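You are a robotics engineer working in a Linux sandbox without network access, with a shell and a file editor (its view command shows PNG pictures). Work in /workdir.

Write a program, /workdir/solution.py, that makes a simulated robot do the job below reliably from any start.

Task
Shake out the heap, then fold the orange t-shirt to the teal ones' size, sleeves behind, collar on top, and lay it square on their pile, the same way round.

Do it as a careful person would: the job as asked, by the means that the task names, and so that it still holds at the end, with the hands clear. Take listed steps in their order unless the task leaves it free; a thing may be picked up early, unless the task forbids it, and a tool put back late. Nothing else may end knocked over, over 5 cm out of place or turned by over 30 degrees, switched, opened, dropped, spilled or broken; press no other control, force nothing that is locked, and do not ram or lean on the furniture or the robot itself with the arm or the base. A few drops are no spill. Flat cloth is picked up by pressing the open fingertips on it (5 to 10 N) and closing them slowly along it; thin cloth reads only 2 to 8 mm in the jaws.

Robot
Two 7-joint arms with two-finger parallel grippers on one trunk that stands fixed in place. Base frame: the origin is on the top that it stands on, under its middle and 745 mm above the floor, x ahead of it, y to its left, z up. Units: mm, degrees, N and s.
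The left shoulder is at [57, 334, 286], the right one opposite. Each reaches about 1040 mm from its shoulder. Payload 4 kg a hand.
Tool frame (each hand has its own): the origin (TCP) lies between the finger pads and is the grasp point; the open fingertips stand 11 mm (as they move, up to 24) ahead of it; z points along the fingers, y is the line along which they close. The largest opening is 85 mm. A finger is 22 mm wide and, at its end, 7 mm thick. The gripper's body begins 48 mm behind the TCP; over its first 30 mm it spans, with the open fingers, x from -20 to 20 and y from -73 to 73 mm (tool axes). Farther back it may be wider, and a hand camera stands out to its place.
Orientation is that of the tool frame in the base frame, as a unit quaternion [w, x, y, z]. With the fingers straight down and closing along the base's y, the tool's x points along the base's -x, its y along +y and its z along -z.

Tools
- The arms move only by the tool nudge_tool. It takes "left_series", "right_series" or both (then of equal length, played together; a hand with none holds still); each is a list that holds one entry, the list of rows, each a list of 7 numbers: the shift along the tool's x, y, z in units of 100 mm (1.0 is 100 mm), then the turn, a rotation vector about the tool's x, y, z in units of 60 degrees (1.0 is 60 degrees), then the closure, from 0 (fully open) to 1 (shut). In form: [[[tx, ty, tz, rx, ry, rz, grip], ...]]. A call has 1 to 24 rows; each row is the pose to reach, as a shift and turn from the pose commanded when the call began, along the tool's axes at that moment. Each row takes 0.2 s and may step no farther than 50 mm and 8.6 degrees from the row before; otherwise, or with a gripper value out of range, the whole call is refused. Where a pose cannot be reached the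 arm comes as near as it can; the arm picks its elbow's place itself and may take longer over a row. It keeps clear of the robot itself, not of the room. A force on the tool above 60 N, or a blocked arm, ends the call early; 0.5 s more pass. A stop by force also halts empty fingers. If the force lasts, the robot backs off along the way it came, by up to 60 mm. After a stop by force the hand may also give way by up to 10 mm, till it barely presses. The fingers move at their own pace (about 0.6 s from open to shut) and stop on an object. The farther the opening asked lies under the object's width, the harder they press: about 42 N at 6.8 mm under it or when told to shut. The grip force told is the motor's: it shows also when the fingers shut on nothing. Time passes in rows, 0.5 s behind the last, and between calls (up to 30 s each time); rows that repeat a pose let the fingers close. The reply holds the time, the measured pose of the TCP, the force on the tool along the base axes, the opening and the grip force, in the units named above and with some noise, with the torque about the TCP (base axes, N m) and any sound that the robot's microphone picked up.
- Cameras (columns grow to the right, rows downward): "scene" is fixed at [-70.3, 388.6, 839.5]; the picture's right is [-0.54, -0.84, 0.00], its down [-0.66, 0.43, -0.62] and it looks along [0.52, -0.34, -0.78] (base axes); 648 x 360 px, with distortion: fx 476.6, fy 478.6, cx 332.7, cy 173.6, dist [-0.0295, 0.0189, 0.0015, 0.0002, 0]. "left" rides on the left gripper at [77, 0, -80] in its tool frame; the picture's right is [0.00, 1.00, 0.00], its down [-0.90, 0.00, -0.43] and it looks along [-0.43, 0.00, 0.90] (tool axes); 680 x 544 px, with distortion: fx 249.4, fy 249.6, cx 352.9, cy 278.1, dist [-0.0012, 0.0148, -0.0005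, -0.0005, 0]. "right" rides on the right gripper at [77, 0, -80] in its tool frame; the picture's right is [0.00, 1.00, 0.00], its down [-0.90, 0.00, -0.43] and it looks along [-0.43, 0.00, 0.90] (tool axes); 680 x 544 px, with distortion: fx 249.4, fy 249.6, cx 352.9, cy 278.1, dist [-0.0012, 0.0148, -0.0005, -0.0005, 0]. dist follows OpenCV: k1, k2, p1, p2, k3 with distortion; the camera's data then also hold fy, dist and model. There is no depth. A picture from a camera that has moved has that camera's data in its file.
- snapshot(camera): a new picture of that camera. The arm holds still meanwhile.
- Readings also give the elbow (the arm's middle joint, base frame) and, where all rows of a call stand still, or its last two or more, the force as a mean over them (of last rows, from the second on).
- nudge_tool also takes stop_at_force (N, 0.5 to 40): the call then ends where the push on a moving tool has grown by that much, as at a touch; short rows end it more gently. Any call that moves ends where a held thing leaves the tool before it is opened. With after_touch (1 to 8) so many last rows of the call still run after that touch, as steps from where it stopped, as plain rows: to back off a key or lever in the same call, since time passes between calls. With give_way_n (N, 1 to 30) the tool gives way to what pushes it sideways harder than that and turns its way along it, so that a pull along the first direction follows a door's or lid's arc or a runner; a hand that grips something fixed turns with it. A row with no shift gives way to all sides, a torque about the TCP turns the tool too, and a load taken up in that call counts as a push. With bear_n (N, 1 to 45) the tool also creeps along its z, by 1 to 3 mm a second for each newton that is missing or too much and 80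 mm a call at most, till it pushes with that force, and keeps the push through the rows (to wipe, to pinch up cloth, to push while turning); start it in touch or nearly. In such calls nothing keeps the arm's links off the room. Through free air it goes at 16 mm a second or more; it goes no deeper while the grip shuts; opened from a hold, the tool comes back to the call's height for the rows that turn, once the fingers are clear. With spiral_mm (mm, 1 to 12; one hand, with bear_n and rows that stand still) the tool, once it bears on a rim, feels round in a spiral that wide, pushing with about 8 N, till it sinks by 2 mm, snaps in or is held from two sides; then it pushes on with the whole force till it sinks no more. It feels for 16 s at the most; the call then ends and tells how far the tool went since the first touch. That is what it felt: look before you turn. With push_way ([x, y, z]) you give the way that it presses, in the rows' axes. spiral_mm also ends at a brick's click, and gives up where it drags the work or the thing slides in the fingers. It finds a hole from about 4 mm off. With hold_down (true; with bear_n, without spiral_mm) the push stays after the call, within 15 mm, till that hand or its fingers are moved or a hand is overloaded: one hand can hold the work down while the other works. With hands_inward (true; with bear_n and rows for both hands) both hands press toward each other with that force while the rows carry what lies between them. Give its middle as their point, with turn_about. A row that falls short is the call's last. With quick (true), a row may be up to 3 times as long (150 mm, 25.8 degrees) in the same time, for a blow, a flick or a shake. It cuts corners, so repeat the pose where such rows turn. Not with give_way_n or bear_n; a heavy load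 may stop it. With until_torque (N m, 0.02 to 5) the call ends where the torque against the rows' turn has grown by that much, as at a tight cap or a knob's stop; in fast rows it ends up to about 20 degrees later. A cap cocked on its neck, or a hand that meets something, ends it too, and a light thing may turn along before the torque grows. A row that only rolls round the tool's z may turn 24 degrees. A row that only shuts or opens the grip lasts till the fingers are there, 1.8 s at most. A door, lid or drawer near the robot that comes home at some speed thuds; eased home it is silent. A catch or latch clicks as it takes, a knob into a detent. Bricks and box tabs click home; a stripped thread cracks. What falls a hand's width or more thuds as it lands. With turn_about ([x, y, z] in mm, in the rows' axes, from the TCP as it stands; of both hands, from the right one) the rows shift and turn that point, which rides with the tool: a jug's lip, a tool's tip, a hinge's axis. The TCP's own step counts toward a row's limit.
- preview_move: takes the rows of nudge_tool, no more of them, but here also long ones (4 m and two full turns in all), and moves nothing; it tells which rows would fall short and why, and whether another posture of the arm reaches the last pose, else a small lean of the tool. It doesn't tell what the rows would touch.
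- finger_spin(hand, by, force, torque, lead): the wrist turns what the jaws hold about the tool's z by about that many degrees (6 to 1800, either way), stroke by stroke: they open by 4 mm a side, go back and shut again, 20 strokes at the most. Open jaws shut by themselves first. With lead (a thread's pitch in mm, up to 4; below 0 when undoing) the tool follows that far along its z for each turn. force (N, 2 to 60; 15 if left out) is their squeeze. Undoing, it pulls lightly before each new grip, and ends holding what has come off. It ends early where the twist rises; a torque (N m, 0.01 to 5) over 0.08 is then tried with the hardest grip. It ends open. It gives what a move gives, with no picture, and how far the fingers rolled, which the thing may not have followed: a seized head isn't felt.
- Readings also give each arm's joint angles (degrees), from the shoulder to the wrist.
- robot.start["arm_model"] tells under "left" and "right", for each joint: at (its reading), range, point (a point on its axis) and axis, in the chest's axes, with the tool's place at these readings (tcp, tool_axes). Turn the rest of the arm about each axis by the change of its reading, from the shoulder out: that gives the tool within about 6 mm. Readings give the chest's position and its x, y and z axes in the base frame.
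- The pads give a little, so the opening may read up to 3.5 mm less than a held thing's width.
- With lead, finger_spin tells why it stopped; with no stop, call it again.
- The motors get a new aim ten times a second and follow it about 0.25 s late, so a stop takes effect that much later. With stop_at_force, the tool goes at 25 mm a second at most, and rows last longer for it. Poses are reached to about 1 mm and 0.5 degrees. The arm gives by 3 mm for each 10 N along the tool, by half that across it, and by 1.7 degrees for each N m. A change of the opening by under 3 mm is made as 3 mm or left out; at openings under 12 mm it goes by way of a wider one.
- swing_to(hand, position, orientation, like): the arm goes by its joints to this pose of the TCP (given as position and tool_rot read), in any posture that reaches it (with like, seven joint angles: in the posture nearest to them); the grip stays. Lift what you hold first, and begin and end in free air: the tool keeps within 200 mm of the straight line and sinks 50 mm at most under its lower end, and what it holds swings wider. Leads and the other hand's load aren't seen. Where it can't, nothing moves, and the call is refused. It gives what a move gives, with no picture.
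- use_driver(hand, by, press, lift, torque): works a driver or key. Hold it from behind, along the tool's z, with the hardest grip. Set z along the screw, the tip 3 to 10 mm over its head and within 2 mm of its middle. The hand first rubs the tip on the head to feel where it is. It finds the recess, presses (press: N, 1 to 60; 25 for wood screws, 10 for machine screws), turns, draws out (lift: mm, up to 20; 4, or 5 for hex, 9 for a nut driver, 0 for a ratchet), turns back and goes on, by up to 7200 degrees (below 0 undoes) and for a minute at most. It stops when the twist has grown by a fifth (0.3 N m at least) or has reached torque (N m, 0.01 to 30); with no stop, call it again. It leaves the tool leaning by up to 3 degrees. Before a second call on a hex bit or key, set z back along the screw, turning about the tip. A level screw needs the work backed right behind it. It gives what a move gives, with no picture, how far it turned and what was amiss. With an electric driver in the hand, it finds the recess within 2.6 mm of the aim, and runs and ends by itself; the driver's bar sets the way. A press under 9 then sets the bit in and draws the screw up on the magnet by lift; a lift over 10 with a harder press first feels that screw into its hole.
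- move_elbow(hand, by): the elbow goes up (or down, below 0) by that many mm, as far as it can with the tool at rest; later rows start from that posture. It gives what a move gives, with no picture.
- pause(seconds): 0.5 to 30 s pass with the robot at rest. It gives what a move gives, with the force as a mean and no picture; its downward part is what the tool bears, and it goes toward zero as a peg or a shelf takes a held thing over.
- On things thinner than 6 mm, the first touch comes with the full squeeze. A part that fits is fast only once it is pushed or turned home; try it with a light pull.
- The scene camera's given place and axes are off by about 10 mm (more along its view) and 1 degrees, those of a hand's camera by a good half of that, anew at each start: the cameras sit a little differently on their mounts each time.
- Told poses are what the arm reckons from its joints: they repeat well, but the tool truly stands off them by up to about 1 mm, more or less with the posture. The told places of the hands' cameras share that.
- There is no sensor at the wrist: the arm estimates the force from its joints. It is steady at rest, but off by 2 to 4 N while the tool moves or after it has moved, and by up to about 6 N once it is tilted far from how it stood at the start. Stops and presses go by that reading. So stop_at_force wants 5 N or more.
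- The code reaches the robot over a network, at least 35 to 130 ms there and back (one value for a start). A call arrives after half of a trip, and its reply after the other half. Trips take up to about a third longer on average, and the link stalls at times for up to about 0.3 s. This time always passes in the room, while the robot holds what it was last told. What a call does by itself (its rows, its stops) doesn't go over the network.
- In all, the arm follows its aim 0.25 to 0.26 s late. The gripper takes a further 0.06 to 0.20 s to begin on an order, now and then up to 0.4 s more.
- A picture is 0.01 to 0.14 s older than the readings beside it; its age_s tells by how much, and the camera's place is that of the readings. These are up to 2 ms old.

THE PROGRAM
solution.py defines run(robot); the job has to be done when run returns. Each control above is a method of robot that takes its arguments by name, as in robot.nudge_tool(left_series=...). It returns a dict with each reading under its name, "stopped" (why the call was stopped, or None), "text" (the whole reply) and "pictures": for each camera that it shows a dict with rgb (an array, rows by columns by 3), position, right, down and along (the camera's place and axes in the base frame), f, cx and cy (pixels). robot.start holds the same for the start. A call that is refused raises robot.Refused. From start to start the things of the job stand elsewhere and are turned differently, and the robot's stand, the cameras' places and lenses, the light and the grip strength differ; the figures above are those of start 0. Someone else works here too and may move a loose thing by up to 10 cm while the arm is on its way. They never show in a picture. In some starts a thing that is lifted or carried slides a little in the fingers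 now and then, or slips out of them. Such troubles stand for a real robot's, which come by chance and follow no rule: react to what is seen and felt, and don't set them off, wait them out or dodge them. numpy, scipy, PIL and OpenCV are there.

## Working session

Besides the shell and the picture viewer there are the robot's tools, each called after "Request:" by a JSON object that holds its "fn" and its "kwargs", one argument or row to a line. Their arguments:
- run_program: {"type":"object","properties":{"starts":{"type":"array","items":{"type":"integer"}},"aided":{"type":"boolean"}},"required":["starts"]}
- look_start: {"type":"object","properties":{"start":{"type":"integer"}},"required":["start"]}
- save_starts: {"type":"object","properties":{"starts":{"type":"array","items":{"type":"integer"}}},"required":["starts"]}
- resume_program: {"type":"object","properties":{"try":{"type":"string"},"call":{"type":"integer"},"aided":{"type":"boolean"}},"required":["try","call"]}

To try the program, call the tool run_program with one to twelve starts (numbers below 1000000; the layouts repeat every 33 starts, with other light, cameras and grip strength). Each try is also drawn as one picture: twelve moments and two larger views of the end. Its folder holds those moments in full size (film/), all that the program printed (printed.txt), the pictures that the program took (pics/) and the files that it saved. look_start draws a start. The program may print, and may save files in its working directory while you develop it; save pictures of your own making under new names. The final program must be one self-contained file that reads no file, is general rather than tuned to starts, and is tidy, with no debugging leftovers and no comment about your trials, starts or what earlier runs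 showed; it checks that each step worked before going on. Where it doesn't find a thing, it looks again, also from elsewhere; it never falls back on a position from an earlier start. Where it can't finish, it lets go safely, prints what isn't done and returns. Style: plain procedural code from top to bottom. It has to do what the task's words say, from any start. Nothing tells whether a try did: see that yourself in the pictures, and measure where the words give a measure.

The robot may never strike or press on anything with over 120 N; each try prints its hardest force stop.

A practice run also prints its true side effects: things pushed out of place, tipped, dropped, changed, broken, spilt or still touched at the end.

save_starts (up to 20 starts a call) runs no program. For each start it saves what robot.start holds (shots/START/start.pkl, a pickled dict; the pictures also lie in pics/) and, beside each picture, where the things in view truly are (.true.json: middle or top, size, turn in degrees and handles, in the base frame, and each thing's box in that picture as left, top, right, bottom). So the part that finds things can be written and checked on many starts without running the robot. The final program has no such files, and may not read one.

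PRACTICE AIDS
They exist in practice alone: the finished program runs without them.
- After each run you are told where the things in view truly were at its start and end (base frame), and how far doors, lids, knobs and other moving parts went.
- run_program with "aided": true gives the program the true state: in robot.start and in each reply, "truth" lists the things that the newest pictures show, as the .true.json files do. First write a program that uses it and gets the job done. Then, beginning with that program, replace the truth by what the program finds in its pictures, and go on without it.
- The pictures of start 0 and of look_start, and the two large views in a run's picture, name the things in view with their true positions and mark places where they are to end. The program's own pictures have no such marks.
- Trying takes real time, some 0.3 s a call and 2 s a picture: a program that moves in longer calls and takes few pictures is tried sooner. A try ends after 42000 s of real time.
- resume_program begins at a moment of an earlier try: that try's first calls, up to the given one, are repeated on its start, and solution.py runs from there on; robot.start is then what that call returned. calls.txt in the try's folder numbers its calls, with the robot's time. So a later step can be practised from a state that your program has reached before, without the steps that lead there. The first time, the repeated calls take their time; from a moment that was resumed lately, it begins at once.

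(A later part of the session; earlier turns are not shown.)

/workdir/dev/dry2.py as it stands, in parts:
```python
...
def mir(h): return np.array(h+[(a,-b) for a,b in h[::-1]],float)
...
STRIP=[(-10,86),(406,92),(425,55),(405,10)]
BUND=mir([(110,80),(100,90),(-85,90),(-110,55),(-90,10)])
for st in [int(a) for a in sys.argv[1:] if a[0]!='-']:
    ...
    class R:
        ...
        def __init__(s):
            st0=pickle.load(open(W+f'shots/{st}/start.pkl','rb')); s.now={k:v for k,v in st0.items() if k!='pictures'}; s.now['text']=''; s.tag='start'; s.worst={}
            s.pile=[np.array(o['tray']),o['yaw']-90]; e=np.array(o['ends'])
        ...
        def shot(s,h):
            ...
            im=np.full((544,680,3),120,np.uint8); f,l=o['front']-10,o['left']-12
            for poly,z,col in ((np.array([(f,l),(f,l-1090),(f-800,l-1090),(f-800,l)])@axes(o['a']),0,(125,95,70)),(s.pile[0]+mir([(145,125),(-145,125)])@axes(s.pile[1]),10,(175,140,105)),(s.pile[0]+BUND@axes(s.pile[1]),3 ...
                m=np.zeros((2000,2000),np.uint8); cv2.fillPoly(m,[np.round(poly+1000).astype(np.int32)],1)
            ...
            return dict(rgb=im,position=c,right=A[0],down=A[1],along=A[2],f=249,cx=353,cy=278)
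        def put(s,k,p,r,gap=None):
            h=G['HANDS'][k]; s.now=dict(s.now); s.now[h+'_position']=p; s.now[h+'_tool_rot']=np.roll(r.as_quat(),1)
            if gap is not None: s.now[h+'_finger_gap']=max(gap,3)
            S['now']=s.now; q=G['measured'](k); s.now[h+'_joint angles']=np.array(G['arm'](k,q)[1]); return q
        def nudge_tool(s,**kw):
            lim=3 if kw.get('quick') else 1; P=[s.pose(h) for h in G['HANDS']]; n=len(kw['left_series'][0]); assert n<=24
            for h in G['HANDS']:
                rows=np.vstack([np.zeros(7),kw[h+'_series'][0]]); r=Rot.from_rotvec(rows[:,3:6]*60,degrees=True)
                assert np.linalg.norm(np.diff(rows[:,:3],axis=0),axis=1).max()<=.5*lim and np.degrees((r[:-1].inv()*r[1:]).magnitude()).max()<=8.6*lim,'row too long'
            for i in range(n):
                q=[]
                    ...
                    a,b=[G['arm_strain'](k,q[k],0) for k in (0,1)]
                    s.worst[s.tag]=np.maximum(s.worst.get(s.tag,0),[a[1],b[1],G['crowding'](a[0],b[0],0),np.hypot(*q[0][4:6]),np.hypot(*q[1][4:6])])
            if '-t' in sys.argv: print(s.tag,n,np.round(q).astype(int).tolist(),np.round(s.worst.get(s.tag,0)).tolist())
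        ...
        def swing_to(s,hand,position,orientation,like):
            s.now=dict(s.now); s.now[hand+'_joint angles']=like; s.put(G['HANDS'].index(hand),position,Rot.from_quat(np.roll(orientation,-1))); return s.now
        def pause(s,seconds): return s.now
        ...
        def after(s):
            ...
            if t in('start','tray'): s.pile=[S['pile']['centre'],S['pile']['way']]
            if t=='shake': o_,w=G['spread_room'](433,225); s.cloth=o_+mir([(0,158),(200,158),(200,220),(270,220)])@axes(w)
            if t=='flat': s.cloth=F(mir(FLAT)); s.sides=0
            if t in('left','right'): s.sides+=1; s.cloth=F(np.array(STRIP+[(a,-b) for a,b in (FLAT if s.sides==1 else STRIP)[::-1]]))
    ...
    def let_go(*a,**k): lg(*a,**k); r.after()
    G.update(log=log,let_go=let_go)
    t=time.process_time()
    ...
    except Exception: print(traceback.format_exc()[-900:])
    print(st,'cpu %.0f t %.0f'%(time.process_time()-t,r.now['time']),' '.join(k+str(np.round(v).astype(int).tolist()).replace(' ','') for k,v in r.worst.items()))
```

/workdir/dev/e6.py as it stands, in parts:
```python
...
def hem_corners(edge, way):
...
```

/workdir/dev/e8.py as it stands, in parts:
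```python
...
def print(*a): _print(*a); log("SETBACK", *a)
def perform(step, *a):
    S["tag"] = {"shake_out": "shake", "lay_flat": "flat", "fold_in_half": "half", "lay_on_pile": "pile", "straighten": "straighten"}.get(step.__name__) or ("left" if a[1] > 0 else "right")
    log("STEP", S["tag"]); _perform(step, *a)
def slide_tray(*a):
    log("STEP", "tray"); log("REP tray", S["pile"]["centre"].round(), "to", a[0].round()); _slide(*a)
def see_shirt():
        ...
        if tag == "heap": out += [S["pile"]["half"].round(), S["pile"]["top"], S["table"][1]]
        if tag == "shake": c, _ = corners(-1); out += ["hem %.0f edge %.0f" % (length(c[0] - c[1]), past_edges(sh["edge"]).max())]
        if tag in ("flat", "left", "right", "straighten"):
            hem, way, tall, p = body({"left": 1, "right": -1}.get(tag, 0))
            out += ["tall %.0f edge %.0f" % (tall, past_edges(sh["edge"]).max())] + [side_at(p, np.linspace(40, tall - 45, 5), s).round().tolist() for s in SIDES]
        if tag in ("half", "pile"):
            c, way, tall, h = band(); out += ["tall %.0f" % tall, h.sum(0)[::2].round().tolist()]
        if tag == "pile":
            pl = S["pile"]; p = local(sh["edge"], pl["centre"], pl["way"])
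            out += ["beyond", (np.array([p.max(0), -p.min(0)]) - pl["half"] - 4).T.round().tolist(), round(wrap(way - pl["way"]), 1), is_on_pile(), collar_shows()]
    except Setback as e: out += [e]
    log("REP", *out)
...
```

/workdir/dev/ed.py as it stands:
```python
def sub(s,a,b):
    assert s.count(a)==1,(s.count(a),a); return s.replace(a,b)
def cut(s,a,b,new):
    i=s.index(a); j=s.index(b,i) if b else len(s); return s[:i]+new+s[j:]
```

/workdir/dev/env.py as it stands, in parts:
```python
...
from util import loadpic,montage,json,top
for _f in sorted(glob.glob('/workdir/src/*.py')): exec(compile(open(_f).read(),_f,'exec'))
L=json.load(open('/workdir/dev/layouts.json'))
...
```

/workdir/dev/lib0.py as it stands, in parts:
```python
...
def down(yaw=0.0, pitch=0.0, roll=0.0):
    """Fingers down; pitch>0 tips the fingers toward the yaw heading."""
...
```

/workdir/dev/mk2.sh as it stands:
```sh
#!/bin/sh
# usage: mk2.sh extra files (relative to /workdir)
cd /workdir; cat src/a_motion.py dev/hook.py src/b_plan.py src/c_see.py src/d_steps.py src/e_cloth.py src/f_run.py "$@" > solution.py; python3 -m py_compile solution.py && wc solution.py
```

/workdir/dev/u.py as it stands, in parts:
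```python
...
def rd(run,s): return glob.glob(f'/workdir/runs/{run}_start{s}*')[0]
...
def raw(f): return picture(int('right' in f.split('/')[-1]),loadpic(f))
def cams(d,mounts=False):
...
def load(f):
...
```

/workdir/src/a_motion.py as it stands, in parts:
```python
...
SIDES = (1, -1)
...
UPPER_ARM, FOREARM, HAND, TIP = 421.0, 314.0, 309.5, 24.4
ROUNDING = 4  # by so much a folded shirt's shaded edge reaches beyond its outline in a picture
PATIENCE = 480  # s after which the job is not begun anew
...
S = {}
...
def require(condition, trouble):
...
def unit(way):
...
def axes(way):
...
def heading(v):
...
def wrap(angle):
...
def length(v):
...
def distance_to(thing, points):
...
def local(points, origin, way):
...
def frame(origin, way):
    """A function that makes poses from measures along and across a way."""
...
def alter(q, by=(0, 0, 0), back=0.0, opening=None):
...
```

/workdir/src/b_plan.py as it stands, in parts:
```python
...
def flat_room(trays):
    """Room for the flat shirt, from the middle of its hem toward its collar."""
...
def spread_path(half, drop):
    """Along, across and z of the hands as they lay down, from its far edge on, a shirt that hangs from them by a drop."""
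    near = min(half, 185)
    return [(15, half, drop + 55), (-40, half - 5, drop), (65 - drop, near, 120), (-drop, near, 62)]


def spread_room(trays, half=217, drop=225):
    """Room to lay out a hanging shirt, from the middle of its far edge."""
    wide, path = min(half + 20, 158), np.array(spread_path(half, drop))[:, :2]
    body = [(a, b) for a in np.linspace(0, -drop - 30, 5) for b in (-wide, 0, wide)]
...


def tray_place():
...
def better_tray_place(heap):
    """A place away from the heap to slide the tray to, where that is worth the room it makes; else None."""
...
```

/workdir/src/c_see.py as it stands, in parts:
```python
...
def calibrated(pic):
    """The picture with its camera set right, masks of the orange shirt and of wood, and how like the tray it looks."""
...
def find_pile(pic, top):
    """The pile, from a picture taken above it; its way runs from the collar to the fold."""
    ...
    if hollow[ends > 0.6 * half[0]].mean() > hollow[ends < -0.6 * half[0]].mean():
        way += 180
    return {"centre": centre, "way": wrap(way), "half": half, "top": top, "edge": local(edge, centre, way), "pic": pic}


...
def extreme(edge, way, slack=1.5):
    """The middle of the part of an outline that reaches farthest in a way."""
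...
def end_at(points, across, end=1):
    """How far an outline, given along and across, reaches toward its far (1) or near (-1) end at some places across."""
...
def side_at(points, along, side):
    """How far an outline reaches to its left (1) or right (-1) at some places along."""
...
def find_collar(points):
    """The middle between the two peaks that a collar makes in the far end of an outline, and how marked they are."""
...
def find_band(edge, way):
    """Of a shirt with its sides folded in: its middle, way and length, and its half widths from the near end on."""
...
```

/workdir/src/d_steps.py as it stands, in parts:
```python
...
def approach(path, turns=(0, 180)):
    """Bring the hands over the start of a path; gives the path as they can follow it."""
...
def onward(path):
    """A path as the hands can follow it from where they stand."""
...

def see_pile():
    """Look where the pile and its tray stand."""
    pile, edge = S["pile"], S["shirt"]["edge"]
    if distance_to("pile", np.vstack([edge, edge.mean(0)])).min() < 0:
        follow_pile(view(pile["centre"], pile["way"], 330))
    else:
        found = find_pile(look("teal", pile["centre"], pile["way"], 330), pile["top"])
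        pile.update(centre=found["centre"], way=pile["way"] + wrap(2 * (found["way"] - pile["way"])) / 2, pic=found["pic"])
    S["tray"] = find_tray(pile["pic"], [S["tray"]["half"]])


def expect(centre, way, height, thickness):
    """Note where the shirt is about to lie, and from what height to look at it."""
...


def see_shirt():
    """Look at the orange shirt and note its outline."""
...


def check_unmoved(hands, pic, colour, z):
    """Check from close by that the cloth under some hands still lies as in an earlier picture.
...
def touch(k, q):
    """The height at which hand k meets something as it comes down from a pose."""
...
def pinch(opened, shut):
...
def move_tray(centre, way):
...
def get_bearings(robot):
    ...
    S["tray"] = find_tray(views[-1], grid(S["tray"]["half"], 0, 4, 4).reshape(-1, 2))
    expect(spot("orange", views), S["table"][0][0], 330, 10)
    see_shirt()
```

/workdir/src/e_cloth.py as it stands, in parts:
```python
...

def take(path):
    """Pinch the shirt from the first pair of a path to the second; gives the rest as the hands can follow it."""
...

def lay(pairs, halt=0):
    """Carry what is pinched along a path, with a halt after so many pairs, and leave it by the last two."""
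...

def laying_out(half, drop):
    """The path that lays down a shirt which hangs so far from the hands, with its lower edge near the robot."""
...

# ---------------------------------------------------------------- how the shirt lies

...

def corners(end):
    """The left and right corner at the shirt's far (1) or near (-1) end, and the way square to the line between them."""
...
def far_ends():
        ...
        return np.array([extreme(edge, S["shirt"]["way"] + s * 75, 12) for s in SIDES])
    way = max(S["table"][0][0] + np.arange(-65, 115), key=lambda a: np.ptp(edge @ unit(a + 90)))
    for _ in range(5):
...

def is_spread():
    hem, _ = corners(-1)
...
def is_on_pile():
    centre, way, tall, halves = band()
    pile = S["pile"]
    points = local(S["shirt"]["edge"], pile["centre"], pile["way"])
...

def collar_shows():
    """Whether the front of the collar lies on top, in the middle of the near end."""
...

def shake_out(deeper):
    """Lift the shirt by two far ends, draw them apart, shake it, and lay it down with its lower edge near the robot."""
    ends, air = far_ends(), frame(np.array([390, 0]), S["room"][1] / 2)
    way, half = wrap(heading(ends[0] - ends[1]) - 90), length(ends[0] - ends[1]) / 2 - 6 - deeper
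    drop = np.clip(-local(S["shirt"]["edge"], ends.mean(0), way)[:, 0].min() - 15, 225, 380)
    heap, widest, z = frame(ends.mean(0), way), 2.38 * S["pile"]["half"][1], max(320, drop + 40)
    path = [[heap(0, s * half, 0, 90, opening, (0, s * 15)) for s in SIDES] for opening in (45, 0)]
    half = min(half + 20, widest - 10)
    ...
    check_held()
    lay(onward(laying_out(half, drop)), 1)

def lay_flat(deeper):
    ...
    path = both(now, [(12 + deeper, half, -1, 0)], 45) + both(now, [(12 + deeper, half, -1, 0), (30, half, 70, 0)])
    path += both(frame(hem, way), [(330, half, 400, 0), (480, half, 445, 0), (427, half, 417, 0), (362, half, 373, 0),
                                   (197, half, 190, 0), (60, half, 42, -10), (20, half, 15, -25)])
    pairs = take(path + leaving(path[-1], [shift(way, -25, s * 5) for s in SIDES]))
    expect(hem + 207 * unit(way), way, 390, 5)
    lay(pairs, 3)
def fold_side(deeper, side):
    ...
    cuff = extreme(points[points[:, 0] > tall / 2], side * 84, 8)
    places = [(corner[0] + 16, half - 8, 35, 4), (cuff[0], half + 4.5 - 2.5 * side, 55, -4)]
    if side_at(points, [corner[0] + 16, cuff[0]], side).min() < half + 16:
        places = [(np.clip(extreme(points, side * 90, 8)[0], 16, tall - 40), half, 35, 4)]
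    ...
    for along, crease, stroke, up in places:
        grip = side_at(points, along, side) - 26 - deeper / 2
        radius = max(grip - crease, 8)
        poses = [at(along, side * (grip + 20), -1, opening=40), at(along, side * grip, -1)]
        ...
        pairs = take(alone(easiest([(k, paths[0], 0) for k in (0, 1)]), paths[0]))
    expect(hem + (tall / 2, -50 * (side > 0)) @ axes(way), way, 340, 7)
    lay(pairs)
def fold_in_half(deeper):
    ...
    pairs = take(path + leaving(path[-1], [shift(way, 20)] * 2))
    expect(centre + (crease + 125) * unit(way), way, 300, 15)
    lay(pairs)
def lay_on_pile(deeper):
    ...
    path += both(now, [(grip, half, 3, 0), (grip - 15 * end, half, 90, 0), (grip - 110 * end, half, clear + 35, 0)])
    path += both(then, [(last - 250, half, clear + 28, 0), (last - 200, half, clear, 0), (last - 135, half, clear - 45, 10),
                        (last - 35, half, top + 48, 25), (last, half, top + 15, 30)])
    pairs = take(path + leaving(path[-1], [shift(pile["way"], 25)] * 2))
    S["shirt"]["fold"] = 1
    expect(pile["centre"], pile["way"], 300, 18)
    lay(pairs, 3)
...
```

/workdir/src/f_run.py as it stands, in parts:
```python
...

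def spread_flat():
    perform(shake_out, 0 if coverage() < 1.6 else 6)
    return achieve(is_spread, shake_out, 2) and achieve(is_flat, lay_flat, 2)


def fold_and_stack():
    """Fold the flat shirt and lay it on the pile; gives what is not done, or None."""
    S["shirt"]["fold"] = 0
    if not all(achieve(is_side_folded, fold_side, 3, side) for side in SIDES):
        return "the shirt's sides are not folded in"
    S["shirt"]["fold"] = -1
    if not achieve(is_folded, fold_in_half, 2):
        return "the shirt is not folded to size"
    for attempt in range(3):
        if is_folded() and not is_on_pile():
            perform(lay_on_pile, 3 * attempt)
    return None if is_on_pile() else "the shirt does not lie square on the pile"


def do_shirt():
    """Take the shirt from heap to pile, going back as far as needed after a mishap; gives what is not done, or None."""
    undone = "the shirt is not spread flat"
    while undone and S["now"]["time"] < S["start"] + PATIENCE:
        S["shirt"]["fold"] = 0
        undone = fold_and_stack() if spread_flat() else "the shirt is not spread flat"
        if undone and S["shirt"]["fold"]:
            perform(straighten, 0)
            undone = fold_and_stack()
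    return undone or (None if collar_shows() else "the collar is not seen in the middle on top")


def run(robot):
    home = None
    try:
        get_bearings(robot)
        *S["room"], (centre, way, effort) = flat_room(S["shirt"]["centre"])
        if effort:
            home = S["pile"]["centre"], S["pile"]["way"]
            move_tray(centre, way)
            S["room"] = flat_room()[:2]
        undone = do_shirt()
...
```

```bash
cd /workdir && cat > dev/n2.py <<'EOF'
exec(open('/workdir/dev/u.py').read())
for s in (165,167,168,169,170,172,176,180,182,187,188,190):
    d=rd('014',s); cams(d,True)
    pic=calibrated(raw(sorted(glob.glob(d+'/pics/*t.png'))[8])); p=find_pile(pic,S['top'])
    e=p['centre']+p['edge']@axes(p['way']); c,w,t,h=find_band(e,p['way'])
    T=[t_ for t_ in json.load(open(f'/workdir/shots/{s%33}/pics/000_scene.true.json'))['things'] if t_['name'].startswith('folded')]
    print(s,'top %.0f'%S['top'],p['half'].round(1),'band',round(t/2,1),h.mean().round(1),'dc',local(c,p['centre'],p['way']).round(),round(w-p['way'],1),'truth',[(local(np.array(x['centre'][:2]),p['centre'],p['way']).round().tolist(),round(wrap(x['yaw']-90-p['way']),1),x['centre'][2]) for x in T])
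EOF
OMP_NUM_THREADS=1 python3 dev/n2.py
```

```text
165 top 38 [109.8  91.1] band 110.2 88.4 dc [-0.  1.] 1.0 truth [([-2.0, -1.0], 0.1, 36.0), ([1.0, 10.0], -1.9, 15.0)]
167 top 40 [108.5  94.7] band 108.7 90.5 dc [-0. -1.] -0.4 truth [([-2.0, -2.0], -0.2, 36.0), ([1.0, 4.0], -3.2, 15.0)]
168 top 41 [107.4  89.4] band 107.9 86.7 dc [-1.  1.] 1.1 truth [([-2.0, 2.0], 0.1, 36.0), ([-2.0, 9.0], -1.9, 15.0)]
169 top 40 [109.1  90.9] band 109.8 88.3 dc [-0.  1.] 1.1 truth [([-1.0, 1.0], 0.5, 36.0), ([-1.0, 14.0], -2.5, 15.0)]
170 top 40 [109.3  90.8] band 109.6 88.0 dc [-0.  1.] 0.7 truth [([-1.0, -0.0], -0.1, 36.0), ([2.0, 11.0], -3.1, 15.0)]
172 top 40 [108.4  90.1] band 108.6 87.7 dc [-0.  1.] 0.4 truth [([-3.0, 1.0], -0.2, 36.0), ([-4.0, 5.0], -3.2, 15.0)]
176 top 40 [108.8  90.6] band 109.0 87.8 dc [-0.  1.] 0.6 truth [([-2.0, 1.0], -0.0, 36.0), ([-2.0, 7.0], -3.0, 15.0)]
180 top 35 [109.3  95.4] band 109.5 91.0 dc [-0. -1.] -0.6 truth [([-1.0, -2.0], -1.1, 36.0), ([1.0, 5.0], -3.1, 15.0)]
182 top 40 [109.3  90.9] band 109.7 88.1 dc [-0.  1.] 1.0 truth [([-2.0, 2.0], 0.8, 36.0), ([2.0, 14.0], -2.2, 15.0)]
187 top 40 [108.3  93.5] band 108.4 89.4 dc [-0. -1.] -0.8 truth [([-1.0, -2.0], -0.5, 36.0), ([-0.0, 11.0], -3.5, 15.0)]
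188 top 40 [109.   94.3] band 109.4 90.5 dc [-0. -1.] -0.8 truth [([-3.0, -3.0], -0.8, 36.0), ([-5.0, 2.0], -2.8, 15.0)]
190 top 40 [107.8  89.5] band 108.3 87.1 dc [-0.  1.] 0.7 truth [([-2.0, 1.0], -0.1, 36.0), ([-1.0, 11.0], -3.1, 15.0)]
```

```bash
cd /workdir && cat > /tmp/edit.py <<'EOF'
exec(open('/workdir/dev/ed.py').read())
def edit(f,fn):
    s=open('/workdir/src/'+f).read(); open('/workdir/src/'+f,'w').write(fn(s))
edit('a_motion.py',lambda s:sub(s,"ROUNDING = 4 ","ROUNDING = 5.5 "))
edit('b_plan.py',lambda s:cut(s,"    near = min(half, 185)\n","\n\ndef spread_room",
"    return np.linspace((125, half, drop + 48), (-drop, min(half, 185), 62), 4)\n").replace("np.array(spread_path(half, drop))[:, :2]","spread_path(half, drop)[:, :2]"))
edit('c_see.py',lambda s:sub(s,"        way += 180\n    return {","        way += 180\n    half[1] = find_band(edge, way)[3].mean()\n    return {"))
def e(s):
    s=cut(s,"def take(path):","def lay(pairs",'''def off_tray(point, way):
    """A point of the shirt's edge, moved in along a way as far as it takes for a pinch there to miss the tray's rim."""
    points = point[:2] + np.outer(np.arange(0, 81, 4), unit(way))
    return points[np.argmax(distance_to("tray", points) > 22)]


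def take(path):
    """Pinch the shirt from the first pair of a path to the second; gives the rest as the hands can follow it."""
    path = np.array(path)
    path[:3, :, 2] += S["pile"]["top"] * (distance_to("tray", path[1]) < 15)
    pairs = approach(path)
    hands = np.nonzero(pairs[1, :, 6] == 0)[0]
    check_unmoved(hands, S["shirt"]["pic"], "orange", S["shirt"]["z"])
    for k in hands[distance_to("tray", pairs[1, hands]) < 15]:
        pairs[:2, k, 2] = touch(k, alter(pairs[0, k], (0, 0, 40)))
    pinch(*pairs[:2])
    return pairs[2:]


''')
    s=cut(s,"def laying_out(","# ---------------------------------------------------------------- how the shirt","")
    s=cut(s,"def corners(end):","    way = max(S[\"table\"]",'''def hem_corners():
    """The left and right corner at the end where a spread shirt has its hem."""
    shirt = S["shirt"]
    way = shirt["way"]
    for _ in range(2):
        found = np.array([extreme(shirt["edge"], way + s * (90 - 45 * shirt["end"])) for s in SIDES])
        way = heading(found[0] - found[1]) - 90
    return found


def between(ends):
    """The middle between two places to pinch, the way square to their line, and half their distance."""
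    way = wrap(heading(ends[0] - ends[1]) - 90)
    left, right = (off_tray(end, way - s * 90) for end, s in zip(ends, SIDES))
    return (left + right) / 2, way, length(left - right) / 2


def far_ends():
    """The two ends of the shirt to shake it by, the left one first: of a spread shirt, its sleeves."""
    edge = S["shirt"]["edge"]
    if is_open():
        return np.array([extreme(edge, S["shirt"]["way"] + s * (90 + 15 * S["shirt"]["end"]), 12) for s in SIDES])
''')
    s=cut(s,"def is_spread():","def collar_shows",'''def is_open():
    return coverage() > 1.7


def is_spread():
    left, right = hem_corners()
    return is_open() and 3 < length(left - right) / S["pile"]["half"][1] < 4


def is_flat():
    _, _, tall, points = body()
    halves = np.array([side_at(points, [70, 110, 150, 190, tall - 90], s) for s in SIDES])
    S["shirt"]["waist"] = halves[:, :2].mean()
    halves /= S["pile"]["half"][1]
    return S["shirt"]["end"] < 0 and coverage() > 3.33 and halves.min() > 1.53 and halves[:, :3].max() < 2.12


def is_hem_straight():
    """Whether no part of the flat shirt's hem is tucked under."""
    points = body()[3]
    return coverage() > 3.45 and abs(np.diff(end_at(points, np.multiply(SIDES, S["shirt"]["waist"] - 22), -1))[0]) < 20


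def is_side_folded(side):
    _, _, tall, points = body(side)
    return side_at(points, np.linspace(40, tall - 45, 12), side).max() < S["pile"]["half"][1] + 21


def is_folded():
    """Whether the shirt is a packet of about the folded ones' size."""
    _, _, tall, halves = band()
    along, across = 2 * (S["pile"]["half"] + ROUNDING)
    return abs(tall - along) < 45 and np.abs(halves.sum(0) - across).max() < 45


def overhang():
    """How far the shirt reaches beyond the pile: at its far and left edge, and at its near and right one."""
    pile = S["pile"]
    points = local(S["shirt"]["edge"], pile["centre"], pile["way"])
    return np.array([points.max(0), -points.min(0)]) - pile["half"] - ROUNDING


def is_on_pile():
    beyond = overhang()
    displaced = (np.abs(beyond).max(0) > 21) & (np.abs(beyond[0] - beyond[1]) > 16)
    return not displaced.any() and abs(wrap(band()[1] - S["pile"]["way"])) < 9


''')
    s=cut(s,"def shake_out(deeper):","    path = [[heap(0,",'''def shake_out(deeper):
    """Lift the shirt by two far ends, draw them apart, shake it, and draw it toward the robot onto the table."""
    (middle, way, half), air = between(far_ends()), frame(np.array([420, 0]), S["room"][1] / 2)
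    drop = np.clip(np.abs(local(S["shirt"]["edge"], middle, way)[:, 0]).max() - 25, 225, 330)
    heap, half, widest, z = frame(middle, way), half - 6 - deeper, 2.45 * S["pile"]["half"][1], max(320, drop + 40)
''')
    s=cut(s,"    lay(onward(laying_out(half, drop)), 1)","    path += both(frame(hem, way), [(330",'''    _, hem, way = spread_room([tray_place()], half, drop)[0]
    path = both(frame(hem, way), np.c_[spread_path(half, drop), np.zeros(4)])
    expect(hem - (drop / 2 + 15) * unit(way), way, 390, 5, 1)
    lay(onward(path + leaving(path[-1], [shift(way, 0, s * 12, 12) for s in SIDES])), 1)


def lay_flat(deeper):
    """Lift the shirt by the corners of its hem and draw it toward the robot onto the table, so that it lies face down."""
    middle, way, half = between(hem_corners())
    now, half, inward = frame(middle, way), half - 14, -S["shirt"]["end"] * (12 + deeper)
    hem, way = S["room"]
    path = both(now, [(inward, half, -1, 0)], 45) + both(now, [(inward, half, -1, 0), (2 * inward, half, 70, 0)])
''')
    s=sub(s,"expect(hem + 207 * unit(way), way, 390, 5)","expect(hem + 207 * unit(way), way, 390, 5, -1)")
    s=sub(s,"[(corner[0] + 16, half - 8, 35, 4), (cuff[0], half + 4.5 - 2.5 * side, 55, -4)]","[(corner[0] + 16, half - 6, 35, 4), (cuff[0], half + 4.5 - 3.5 * side, 55, -4)]")
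    s=sub(s,"side).min() < half + 16:","side).min() < half + 19:")
    s=sub(s,"        grip = side_at(points, along, side) - 26 - deeper / 2\n","        rim = off_tray(at(along, side * side_at(points, along, side), 0), way - side * 90)\n        grip = side * local(rim, hem, way)[1] - 26 - deeper / 2\n")
    s=sub(s,"way, 340, 7)","way, 340, 7, -1)")
    s=sub(s,"way, 300, 15)","way, 300, 15, -1)")
    s=cut(s,"    centre, way, tall, halves = band()\n    see_pile()","    path += both(then, [(last - 250",'''    see_pile()
    (centre, way, tall, halves), pile, end = band(), S["pile"], S["shirt"]["end"]
    across = (halves[:, 0 if end < 0 else -1] - 20) * SIDES
    along = end * (end_at(local(S["shirt"]["edge"], centre, way), across, end) - 11 - deeper)
    now, then = frame(centre, way), frame(pile["centre"], way + wrap(pile["way"] - way))
    half, top, last = np.ptp(across) / 2, pile["top"] + 6, pile["half"][0] - 24
    clear = top + max(tall, 2 * pile["half"][0]) - 28
    path = [[now(a, b, 3, 90, opening) for a, b in zip(along, across)] for opening in (50, 0)]
    path += both(now, [(along.mean() - 15 * end, half, 90, 0), (along.mean() - 110 * end, half, clear + 35, 0)])
''')
    s=cut(s,'    S["shirt"]["fold"] = 1\n',None,'''    expect(pile["centre"], pile["way"], 300, 18, 1)
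    lay(pairs, 3)
''')
    return s
edit('e_cloth.py',e)
def d(s):
    s=cut(s,"def expect(","def see_shirt",'''def expect(centre, way, height, thickness, end):
    """Note where the shirt is about to lie, from what height to look at it, and by which end to take it next."""
    S["shirt"].update(centre=centre, way=way, height=height, thickness=thickness, end=end)


''')
    return sub(s,"S[\"table\"][0][0], 330, 10)","S[\"table\"][0][0], 330, 10, 1)")
edit('d_steps.py',d)
def f(s):
    return cut(s,"def spread_flat():",None,'''def spread_flat():
    """Shake the shirt out and lay it face down; tells whether it lies so."""
    perform(shake_out, 6 * is_open())
    if not achieve(is_open, shake_out, 2):
        return False
    achieve(is_spread, shake_out, 1)
    return achieve(is_flat, lay_flat, 2)


def fold_and_stack():
    """Take the shirt from wherever it lies onto the pile; gives what is not done, or None."""
    if not (spread_flat() and (is_hem_straight() or spread_flat())):
        return "the shirt is not spread flat"
    if not all(achieve(is_side_folded, fold_side, 3, side) for side in SIDES):
        return "the shirt's sides are not folded in"
    achieve(is_folded, fold_in_half, 3)
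    for attempt in range(4):
        if is_folded() and not is_on_pile():
            perform(lay_on_pile, 3 * attempt)
    if not is_folded():
        return "the shirt is not folded to size"
    return None if is_on_pile() else "the shirt does not lie square on the pile"


def do_shirt():
    """Fold and stack the shirt, beginning anew after a mishap, and check the result."""
    undone = fold_and_stack()
    while undone and S["now"]["time"] < S["start"] + PATIENCE:
        undone = fold_and_stack()
    require(not undone, undone)
    require(np.abs(overhang().sum(0)).max() < 25, "the shirt is not quite the size of the others")
    require(collar_shows(), "the collar is not seen in the middle on top")


def run(robot):
    home = None
    try:
        get_bearings(robot)
        place = better_tray_place(S["shirt"]["centre"])
        if place:
            home = tray_place()
            move_tray(*place)
            see_shirt()
        S["room"] = flat_room([tray_place()])[0][1:]
        do_shirt()
    except Setback as trouble:
        print(f"Not done: {trouble}.")
    if home and not put_tray_back(*home):
        print("Not done: the tray is not back in its place.")
''')
edit('f_run.py',f)
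s=open('/workdir/dev/e8.py').read()
s=sub(s,', "straighten": "straighten"',''); s=sub(s,'c, _ = corners(-1)','c = hem_corners()'); s=sub(s,', "straighten")',')')
s=sub(s,'S["pile"]["centre"].round(), "to", a[0].round())','S["tray"]["centre"].round(), round(S["tray"]["way"]), "to", a[0].round(), round(a[1]))')
s=cut(s,'            pl = S["pile"]; p = local','    except Setback as e','''            out += ["beyond", overhang().T.round().tolist(), round(wrap(way - S["pile"]["way"]), 1), is_on_pile(), collar_shows(), "collar", find_collar(local(sh["edge"], c, way + 180))[0].round().tolist()]
''')
s=sub(s,'        if tag in ("half", "pile"):','''        if tag == "flat": out += ["hem", (-end_at(p, [135, 0, -135], -1)).round().tolist()]
        if tag in ("half", "pile"):''')
open('/workdir/dev/e8.py','w').write(s)
EOF
python3 /tmp/edit.py && sh dev/mk2.sh dev/e8.py; cat dev/j2.py; cat dev/p1.py
```

```text
 1386  8717 65083 solution.py
exec(open('/workdir/dev/j1.py').read())
def sim(k,joints,path,W=np.ones(7),rep=2):
    out=[]
    for q in np.repeat(path,rep,axis=0):
        points, shafts, turn = links(k, joints)
        miss = np.r_[(behind(q, TIP) - points[7]) / 1000, (orient(q) * turn.inv()).as_rotvec()]
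        rates = np.vstack([np.cross(shafts, points[7] - points[:7]).T / 1000, shafts.T])
        change = np.degrees(np.linalg.lstsq(rates*W, miss, rcond=0.003)[0])*W
        joints = joints + change / max(1, np.abs(change).max() / 15); out.append(out_of_bounds(links(k,joints)[0][3])+15)
    return joints,max(out)
if 'j2' in sys.argv[0]:
  for s in (169,170,176,180,182,190,188,167):
    setup('014',s); R=rows('014',s)
    for a,b in zip(R,R[1:]):
        if b[3][1]['j'][1]<-12 and a[3][1]['j'][1]>-12 and b[2]=='nudge_tool':
            j,o=sim(1,a[3][1]['j'],np.linspace(a[3][1]['q'],b[3][1]['q'],10)[1:])
            print(s,b[0],b[3][1]['q'][:6],'real',b[3][1]['j'],round(out_of_bounds(links(1,b[3][1]['j'])[0][3])+15),'sim',j.round(),round(o))
# planned rooms per layout
exec(open('/workdir/dev/u.py').read())
def stage(st):
    o=L[str(st)]; f,l=o['front']-3,o['left']-12; st0=pickle.load(open(f'/workdir/shots/{st}/start.pkl','rb'))
    S.clear(); S.update(model=st0['arm_model'],now=st0,table=(o['a']+90.*np.arange(4),np.array([f,l,800-f,1090-l])),shirt={},pile=dict(centre=np.array(o['tray']),way=o['yaw']-90,half=np.array([109,90.]),top=46))
    S['tray']=dict(S['pile'],half=np.array([145,125.])); c0=flat_room([tray_place()])[0][0],spread_room([tray_place()])[0][0]
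    p=better_tray_place(np.array(o['heap']))
    if p:
        for n in('pile','tray'): S[n].update(centre=p[0],way=p[1])
    return p,c0,flat_room([tray_place()])[0],spread_room([tray_place()])[0]
if 'p1' in sys.argv[0]:
  ims=[]
  for st in map(int,sys.argv[1:]):
    t=time.process_time(); p,c0,F,Sp=stage(st); o=L[str(st)]
    print(st,np.round(c0),'moved %.0f'%length(p[0]-o['tray']) if p else '',round(F[0]),round(Sp[0]),'cpu %.1f'%(time.process_time()-t))
    im=np.full((200,270,3),255,np.uint8); px=lambda P:np.int32((np.array([620,700])-np.array(P)@axes(o['a']).T)[...,::-1]/4)
    pl=lambda P,c,cl=True:cv2.polylines(im,[px(P)],cl,c); d=S['table'][1]
    pl(np.array([(d[0],d[1]),(d[0],-d[3]),(-d[2],-d[3]),(-d[2],d[1])])@axes(o['a']),(0,0,0))
    for q in ((0,0),(60,330),(60,-330)): cv2.circle(im,tuple(px(q).tolist()),12,(90,90,90),-1)
    pl(o['tray']+box_corners(S['tray']['half'])@axes(o['yaw']-90),(200,200,200)); pl(S['tray']['centre']+box_corners(S['tray']['half'])@axes(S['tray']['way']),(130,130,0))
    m=lambda h:np.array(h+[(a,-b) for a,b in h[::-1]])
    pl(F[1]+m([(0,158),(240,158),(240,195),(330,195),(380,132),(415,55)])@axes(F[2]),(0,120,255)); pl(Sp[1]+m([(0,150),(-200,158),(-240,220),(-270,220)])@axes(Sp[2]),(255,0,0))
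    for s in SIDES: pl(Sp[1]+(np.array(spread_path(217,225))[:,:2]*(1,s))@axes(Sp[2]),(0,0,255),False)
    cv2.putText(im,str(st),(3,14),0,.5,(0,0,0)); ims.append(im)
  save(ims[:20],5)
```

```bash
cd /workdir && cat > /tmp/edit.py <<'EOF'
exec(open('/workdir/dev/ed.py').read())
s=open('/workdir/dev/dry2.py').read()
s=sub(s,"(175,140,105)","(175,150,105)")
s=sub(s,"BUND=mir([(110,80),(100,90),(-85,90),(-110,55),(-90,10)])","BUND=mir([(109,80),(100,88),(-85,88),(-109,55),(-90,10)])")
s=cut(s,"        def put(s,k","        def nudge_tool",'''        def put(s,k,p,r,gap=None):
            h=G['HANDS'][k]; s.now=dict(s.now); s.now[h+'_position']=p; s.now[h+'_tool_rot']=np.roll(r.as_quat(),1)
            if gap is not None: s.now[h+'_finger_gap']=max(gap,3)
            S['now']=s.now; j=np.array(s.now[h+'_joint angles'],float)
            for _ in range(6):
                P,A,T=G['links'](k,j); miss=np.r_[(p-P[7])/1000,(r*T.inv()).as_rotvec()]
                if np.abs(miss).max()<.002: break
                c=np.degrees(np.linalg.lstsq(np.vstack([np.cross(A,P[7]-P[:7]).T/1000,A.T]),miss,rcond=.003)[0]); j=j+c/max(1,np.abs(c).max()/12)
            s.now[h+'_joint angles']=j; s.el[k]=G['out_of_bounds'](P[3])+15 if 'pile' in S else -999; return G['measured'](k)
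''')
s=sub(s,"s.worst={}","s.worst={}; s.el=[0,0]; s.swings=0")
s=cut(s,"                    s.worst[s.tag]=","            if '-t'",'''                    J=np.array([s.now[h+'_joint angles'] for h in G['HANDS']]); held=min(q[0][6],q[1][6])<5
                    s.worst[s.tag]=np.maximum(s.worst.get(s.tag,-999),[a[1],b[1],G['crowding'](a[0],b[0],0),max(np.hypot(*x[4:6]) for x in q)*held,max(s.el),-J[:,1].min(),np.abs(J[:,5]).max()])
''')
s=sub(s,"s.now=dict(s.now); s.now[hand+'_joint angles']=like;","s.swings+=1; s.now=dict(s.now); s.now[hand+'_joint angles']=like;")
s=cut(s,"            if t=='shake':","            if t=='flat'","            if t=='shake': _,o_,w=G['spread_room']([G['tray_place']()])[0]; s.cloth=o_+mir([(-15,150),(-190,158),(-200,210),(-250,210)])@axes(w)\n")
s=sub(s,"G.update(log=log,let_go=let_go)","G.update(log=log,let_go=let_go,find_mounts=lambda v:(np.zeros((2,6)),40))")
s=cut(s,"    print(st,'cpu",None,'''    lim=[20,20,20,32,-70,-3,116]; nm=['sL','sR','cr','lean','elb','-j2','j6']
    print(st,'cpu %.0f t %.0f sw %d'%(time.process_time()-t,r.now['time'],r.swings),' '.join(k+'('+' '.join('%s %.0f'%(n,x) for n,x,l in zip(nm,v,lim) if x>l)+')' for k,v in r.worst.items() if (v>lim).any() or k=='tray'),flush=True)
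''')
open('/workdir/dev/dry2.py','w').write(s)
EOF
python3 /tmp/edit.py; export OMP_NUM_THREADS=1; (timeout 550 python3 dev/dry2.py 0 2 3 4 5 7 11 > /tmp/a.txt 2>&1 &  timeout 550 python3 dev/dry2.py 15 17 22 23 25 32 10 > /tmp/b.txt 2>&1; wait); cut -c1-260 /tmp/a.txt /tmp/b.txt | uniq | head -70
```

```text
Not done: the collar is not seen in the middle on top.
0 cpu 16 t 157 sw 13 start(-j2 6) tray() shake(sR 51) flat(-j2 -1)
Not done: the collar is not seen in the middle on top.
2 cpu 19 t 150 sw 8 start(-j2 6) tray() flat(-j2 -2) pile(-j2 -1)
Not done: the collar is not seen in the middle on top.
3 cpu 19 t 152 sw 10 start(-j2 6) tray() flat(lean 35) half(-j2 -2) pile(-j2 1)
Not done: the collar is not seen in the middle on top.
4 cpu 20 t 147 sw 9 start(-j2 6) tray()
Not done: the collar is not seen in the middle on top.
5 cpu 16 t 158 sw 16 start(-j2 6) tray() shake(-j2 -3) pile(-j2 3)
Not done: the collar is not seen in the middle on top.
7 cpu 17 t 150 sw 12 start(-j2 6) tray()
Not done: the collar is not seen in the middle on top.
11 cpu 14 t 121 sw 8 start(-j2 6) flat(lean 42 -j2 6) tray()
Not done: the collar is not seen in the middle on top.
15 cpu 21 t 152 sw 13 start(-j2 6) tray(sR 24) shake(lean 33) flat(lean 38 -j2 4) pile(-j2 2)
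Not done: the collar is not seen in the middle on top.
17 cpu 13 t 121 sw 10 start(-j2 6) flat(lean 41 -j2 16) half(-j2 -1) pile(-j2 -2) tray()
Not done: the collar is not seen in the middle on top.
22 cpu 16 t 149 sw 9 start(-j2 6) tray() flat(-j2 6) pile(-j2 -1)
Not done: the collar is not seen in the middle on top.
23 cpu 18 t 153 sw 14 start(-j2 6) tray() shake(lean 33) flat(-j2 10) pile(-j2 -2)
Not done: the collar is not seen in the middle on top.
25 cpu 18 t 115 sw 11 start(-j2 6) flat(lean 38 -j2 4) pile(-j2 -1) tray()
Not done: the collar is not seen in the middle on top.
32 cpu 15 t 145 sw 10 start(-j2 6) tray() pile(lean 33 -j2 -2)
Not done: the collar is not seen in the middle on top.
10 cpu 13 t 118 sw 9 start(-j2 6) left(-j2 -3) pile(lean 37 -j2 -2) tray()
```

```bash
cd /workdir && export OMP_NUM_THREADS=1; python3 dev/p1.py 0 2 3 4 5 7 11 15 17 22 23 25 32 10 13 18 20 1 6 8; (timeout 500 python3 dev/dry2.py 1 6 8 9 12 13 14 16 18 19 > /tmp/a.txt 2>&1 &  timeout 500 python3 dev/dry2.py 20 21 24 26 27 28 29 30 31 > /tmp/b.txt 2>&1; wait); cut -c1-260 /tmp/a.txt /tmp/b.txt | grep -v "collar is not" | sed 's/start(-j2 [0-9]*)//' | uniq | head -70
```

```text
0 [3980.  339.] moved 120 218 59 cpu 2.5
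2 [6443. 6108.] moved 226 175 141 cpu 4.8
3 [3437. 2991.] moved 226 56 72 cpu 6.1
4 [1313. 1042.] moved 216 42 0 cpu 7.3
5 [2248. 2061.] moved 233 133 38 cpu 4.1
7 [4167.  555.] moved 244 50 9 cpu 4.8
11 [431. 188.]  431 188 cpu 1.5
15 [17794.  5341.] moved 226 169 215 cpu 7.9
17 [535. 435.]  535 435 cpu 1.5
22 [20149. 15460.] moved 244 2885 613 cpu 3.3
23 [16712.  8639.] moved 233 293 312 cpu 4.8
25 [633. 455.]  633 455 cpu 1.4
32 [3798.  232.] moved 128 164 52 cpu 2.7
10 [73. 23.]  73 23 cpu 1.3
13 [5. 3.]  5 3 cpu 1.4
18 [65. 15.]  65 15 cpu 1.3
20 [466.  39.]  466 39 cpu 1.3
1 [39. 22.]  39 22 cpu 1.4
6 [70. 18.]  70 18 cpu 1.5
8 [159.  77.]  159 77 cpu 1.6
1 cpu 13 t 113 sw 7  pile(lean 33) tray()
6 cpu 13 t 113 sw 10  tray()
8 cpu 13 t 115 sw 8  flat(lean 42) tray()
9 cpu 14 t 114 sw 7  flat(cr 158 -j2 1) pile(lean 37) tray()
12 cpu 13 t 116 sw 10  half(lean 38) tray()
13 cpu 12 t 115 sw 10  pile(-j2 -2) tray()
14 cpu 13 t 112 sw 8  tray()
16 cpu 13 t 117 sw 11  pile(lean 36) tray()
18 cpu 13 t 116 sw 10  pile(lean 55) tray()
19 cpu 13 t 112 sw 7  pile(lean 32) tray()
20 cpu 15 t 125 sw 15  flat(-j2 2) half(-j2 2) pile(lean 77 -j2 6) tray()
21 cpu 13 t 116 sw 6  flat(lean 40) tray()
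24 cpu 13 t 112 sw 7  pile(lean 32) tray()
26 cpu 14 t 116 sw 6  pile(lean 36) tray()
27 cpu 14 t 114 sw 7  pile(lean 61 -j2 -1) tray()
28 cpu 12 t 115 sw 7  tray()
29 cpu 14 t 112 sw 8  tray()
30 cpu 12 t 112 sw 7  tray()
31 cpu 13 t 112 sw 7  pile(lean 35) tray()
```

View /workdir/pics/v.png

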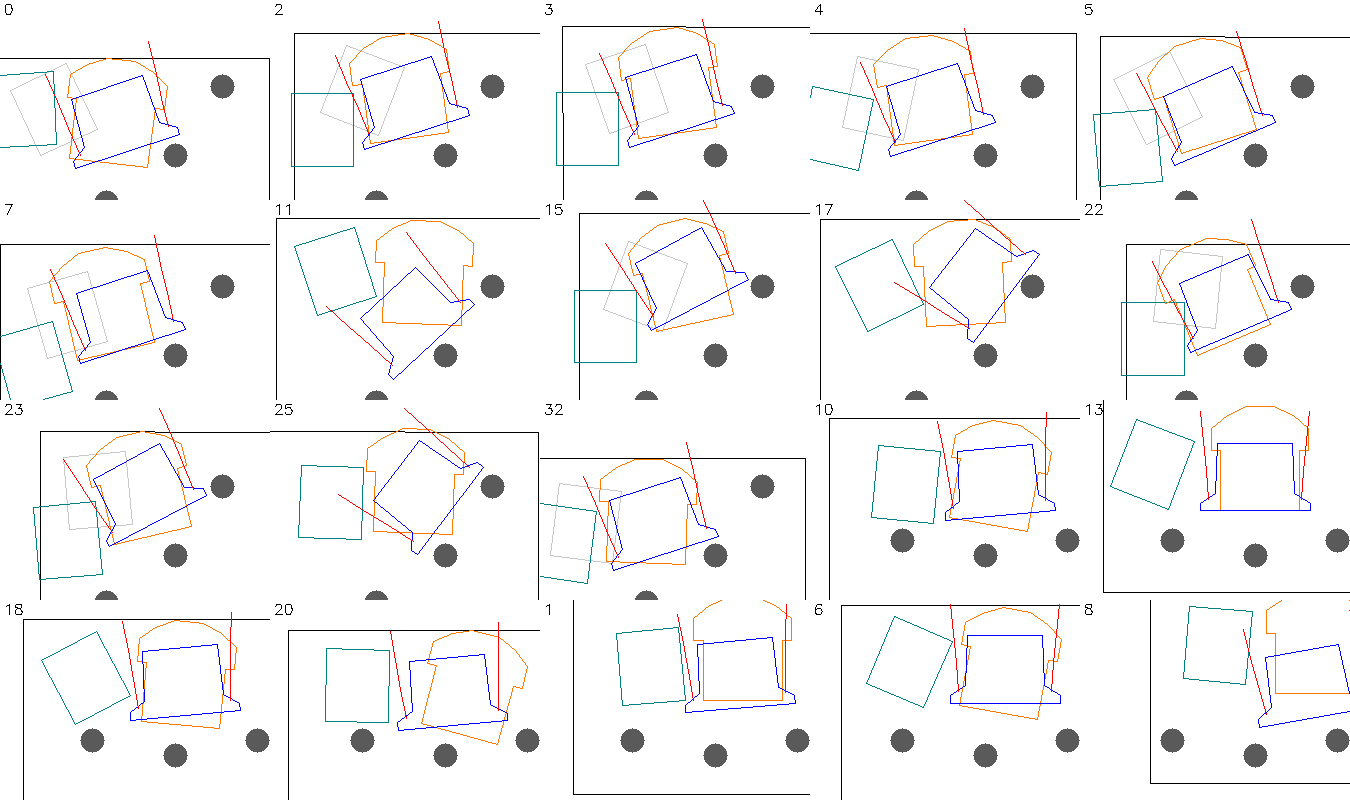

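```bash
cd /workdir && echo "PATIENCE = 200" > dev/cap.py && sh dev/mk2.sh dev/e8.py dev/cap.py && mkdir -p old/015 && cp src/*.py old/015/
```

```text
 1387  8720 65098 solution.py
```

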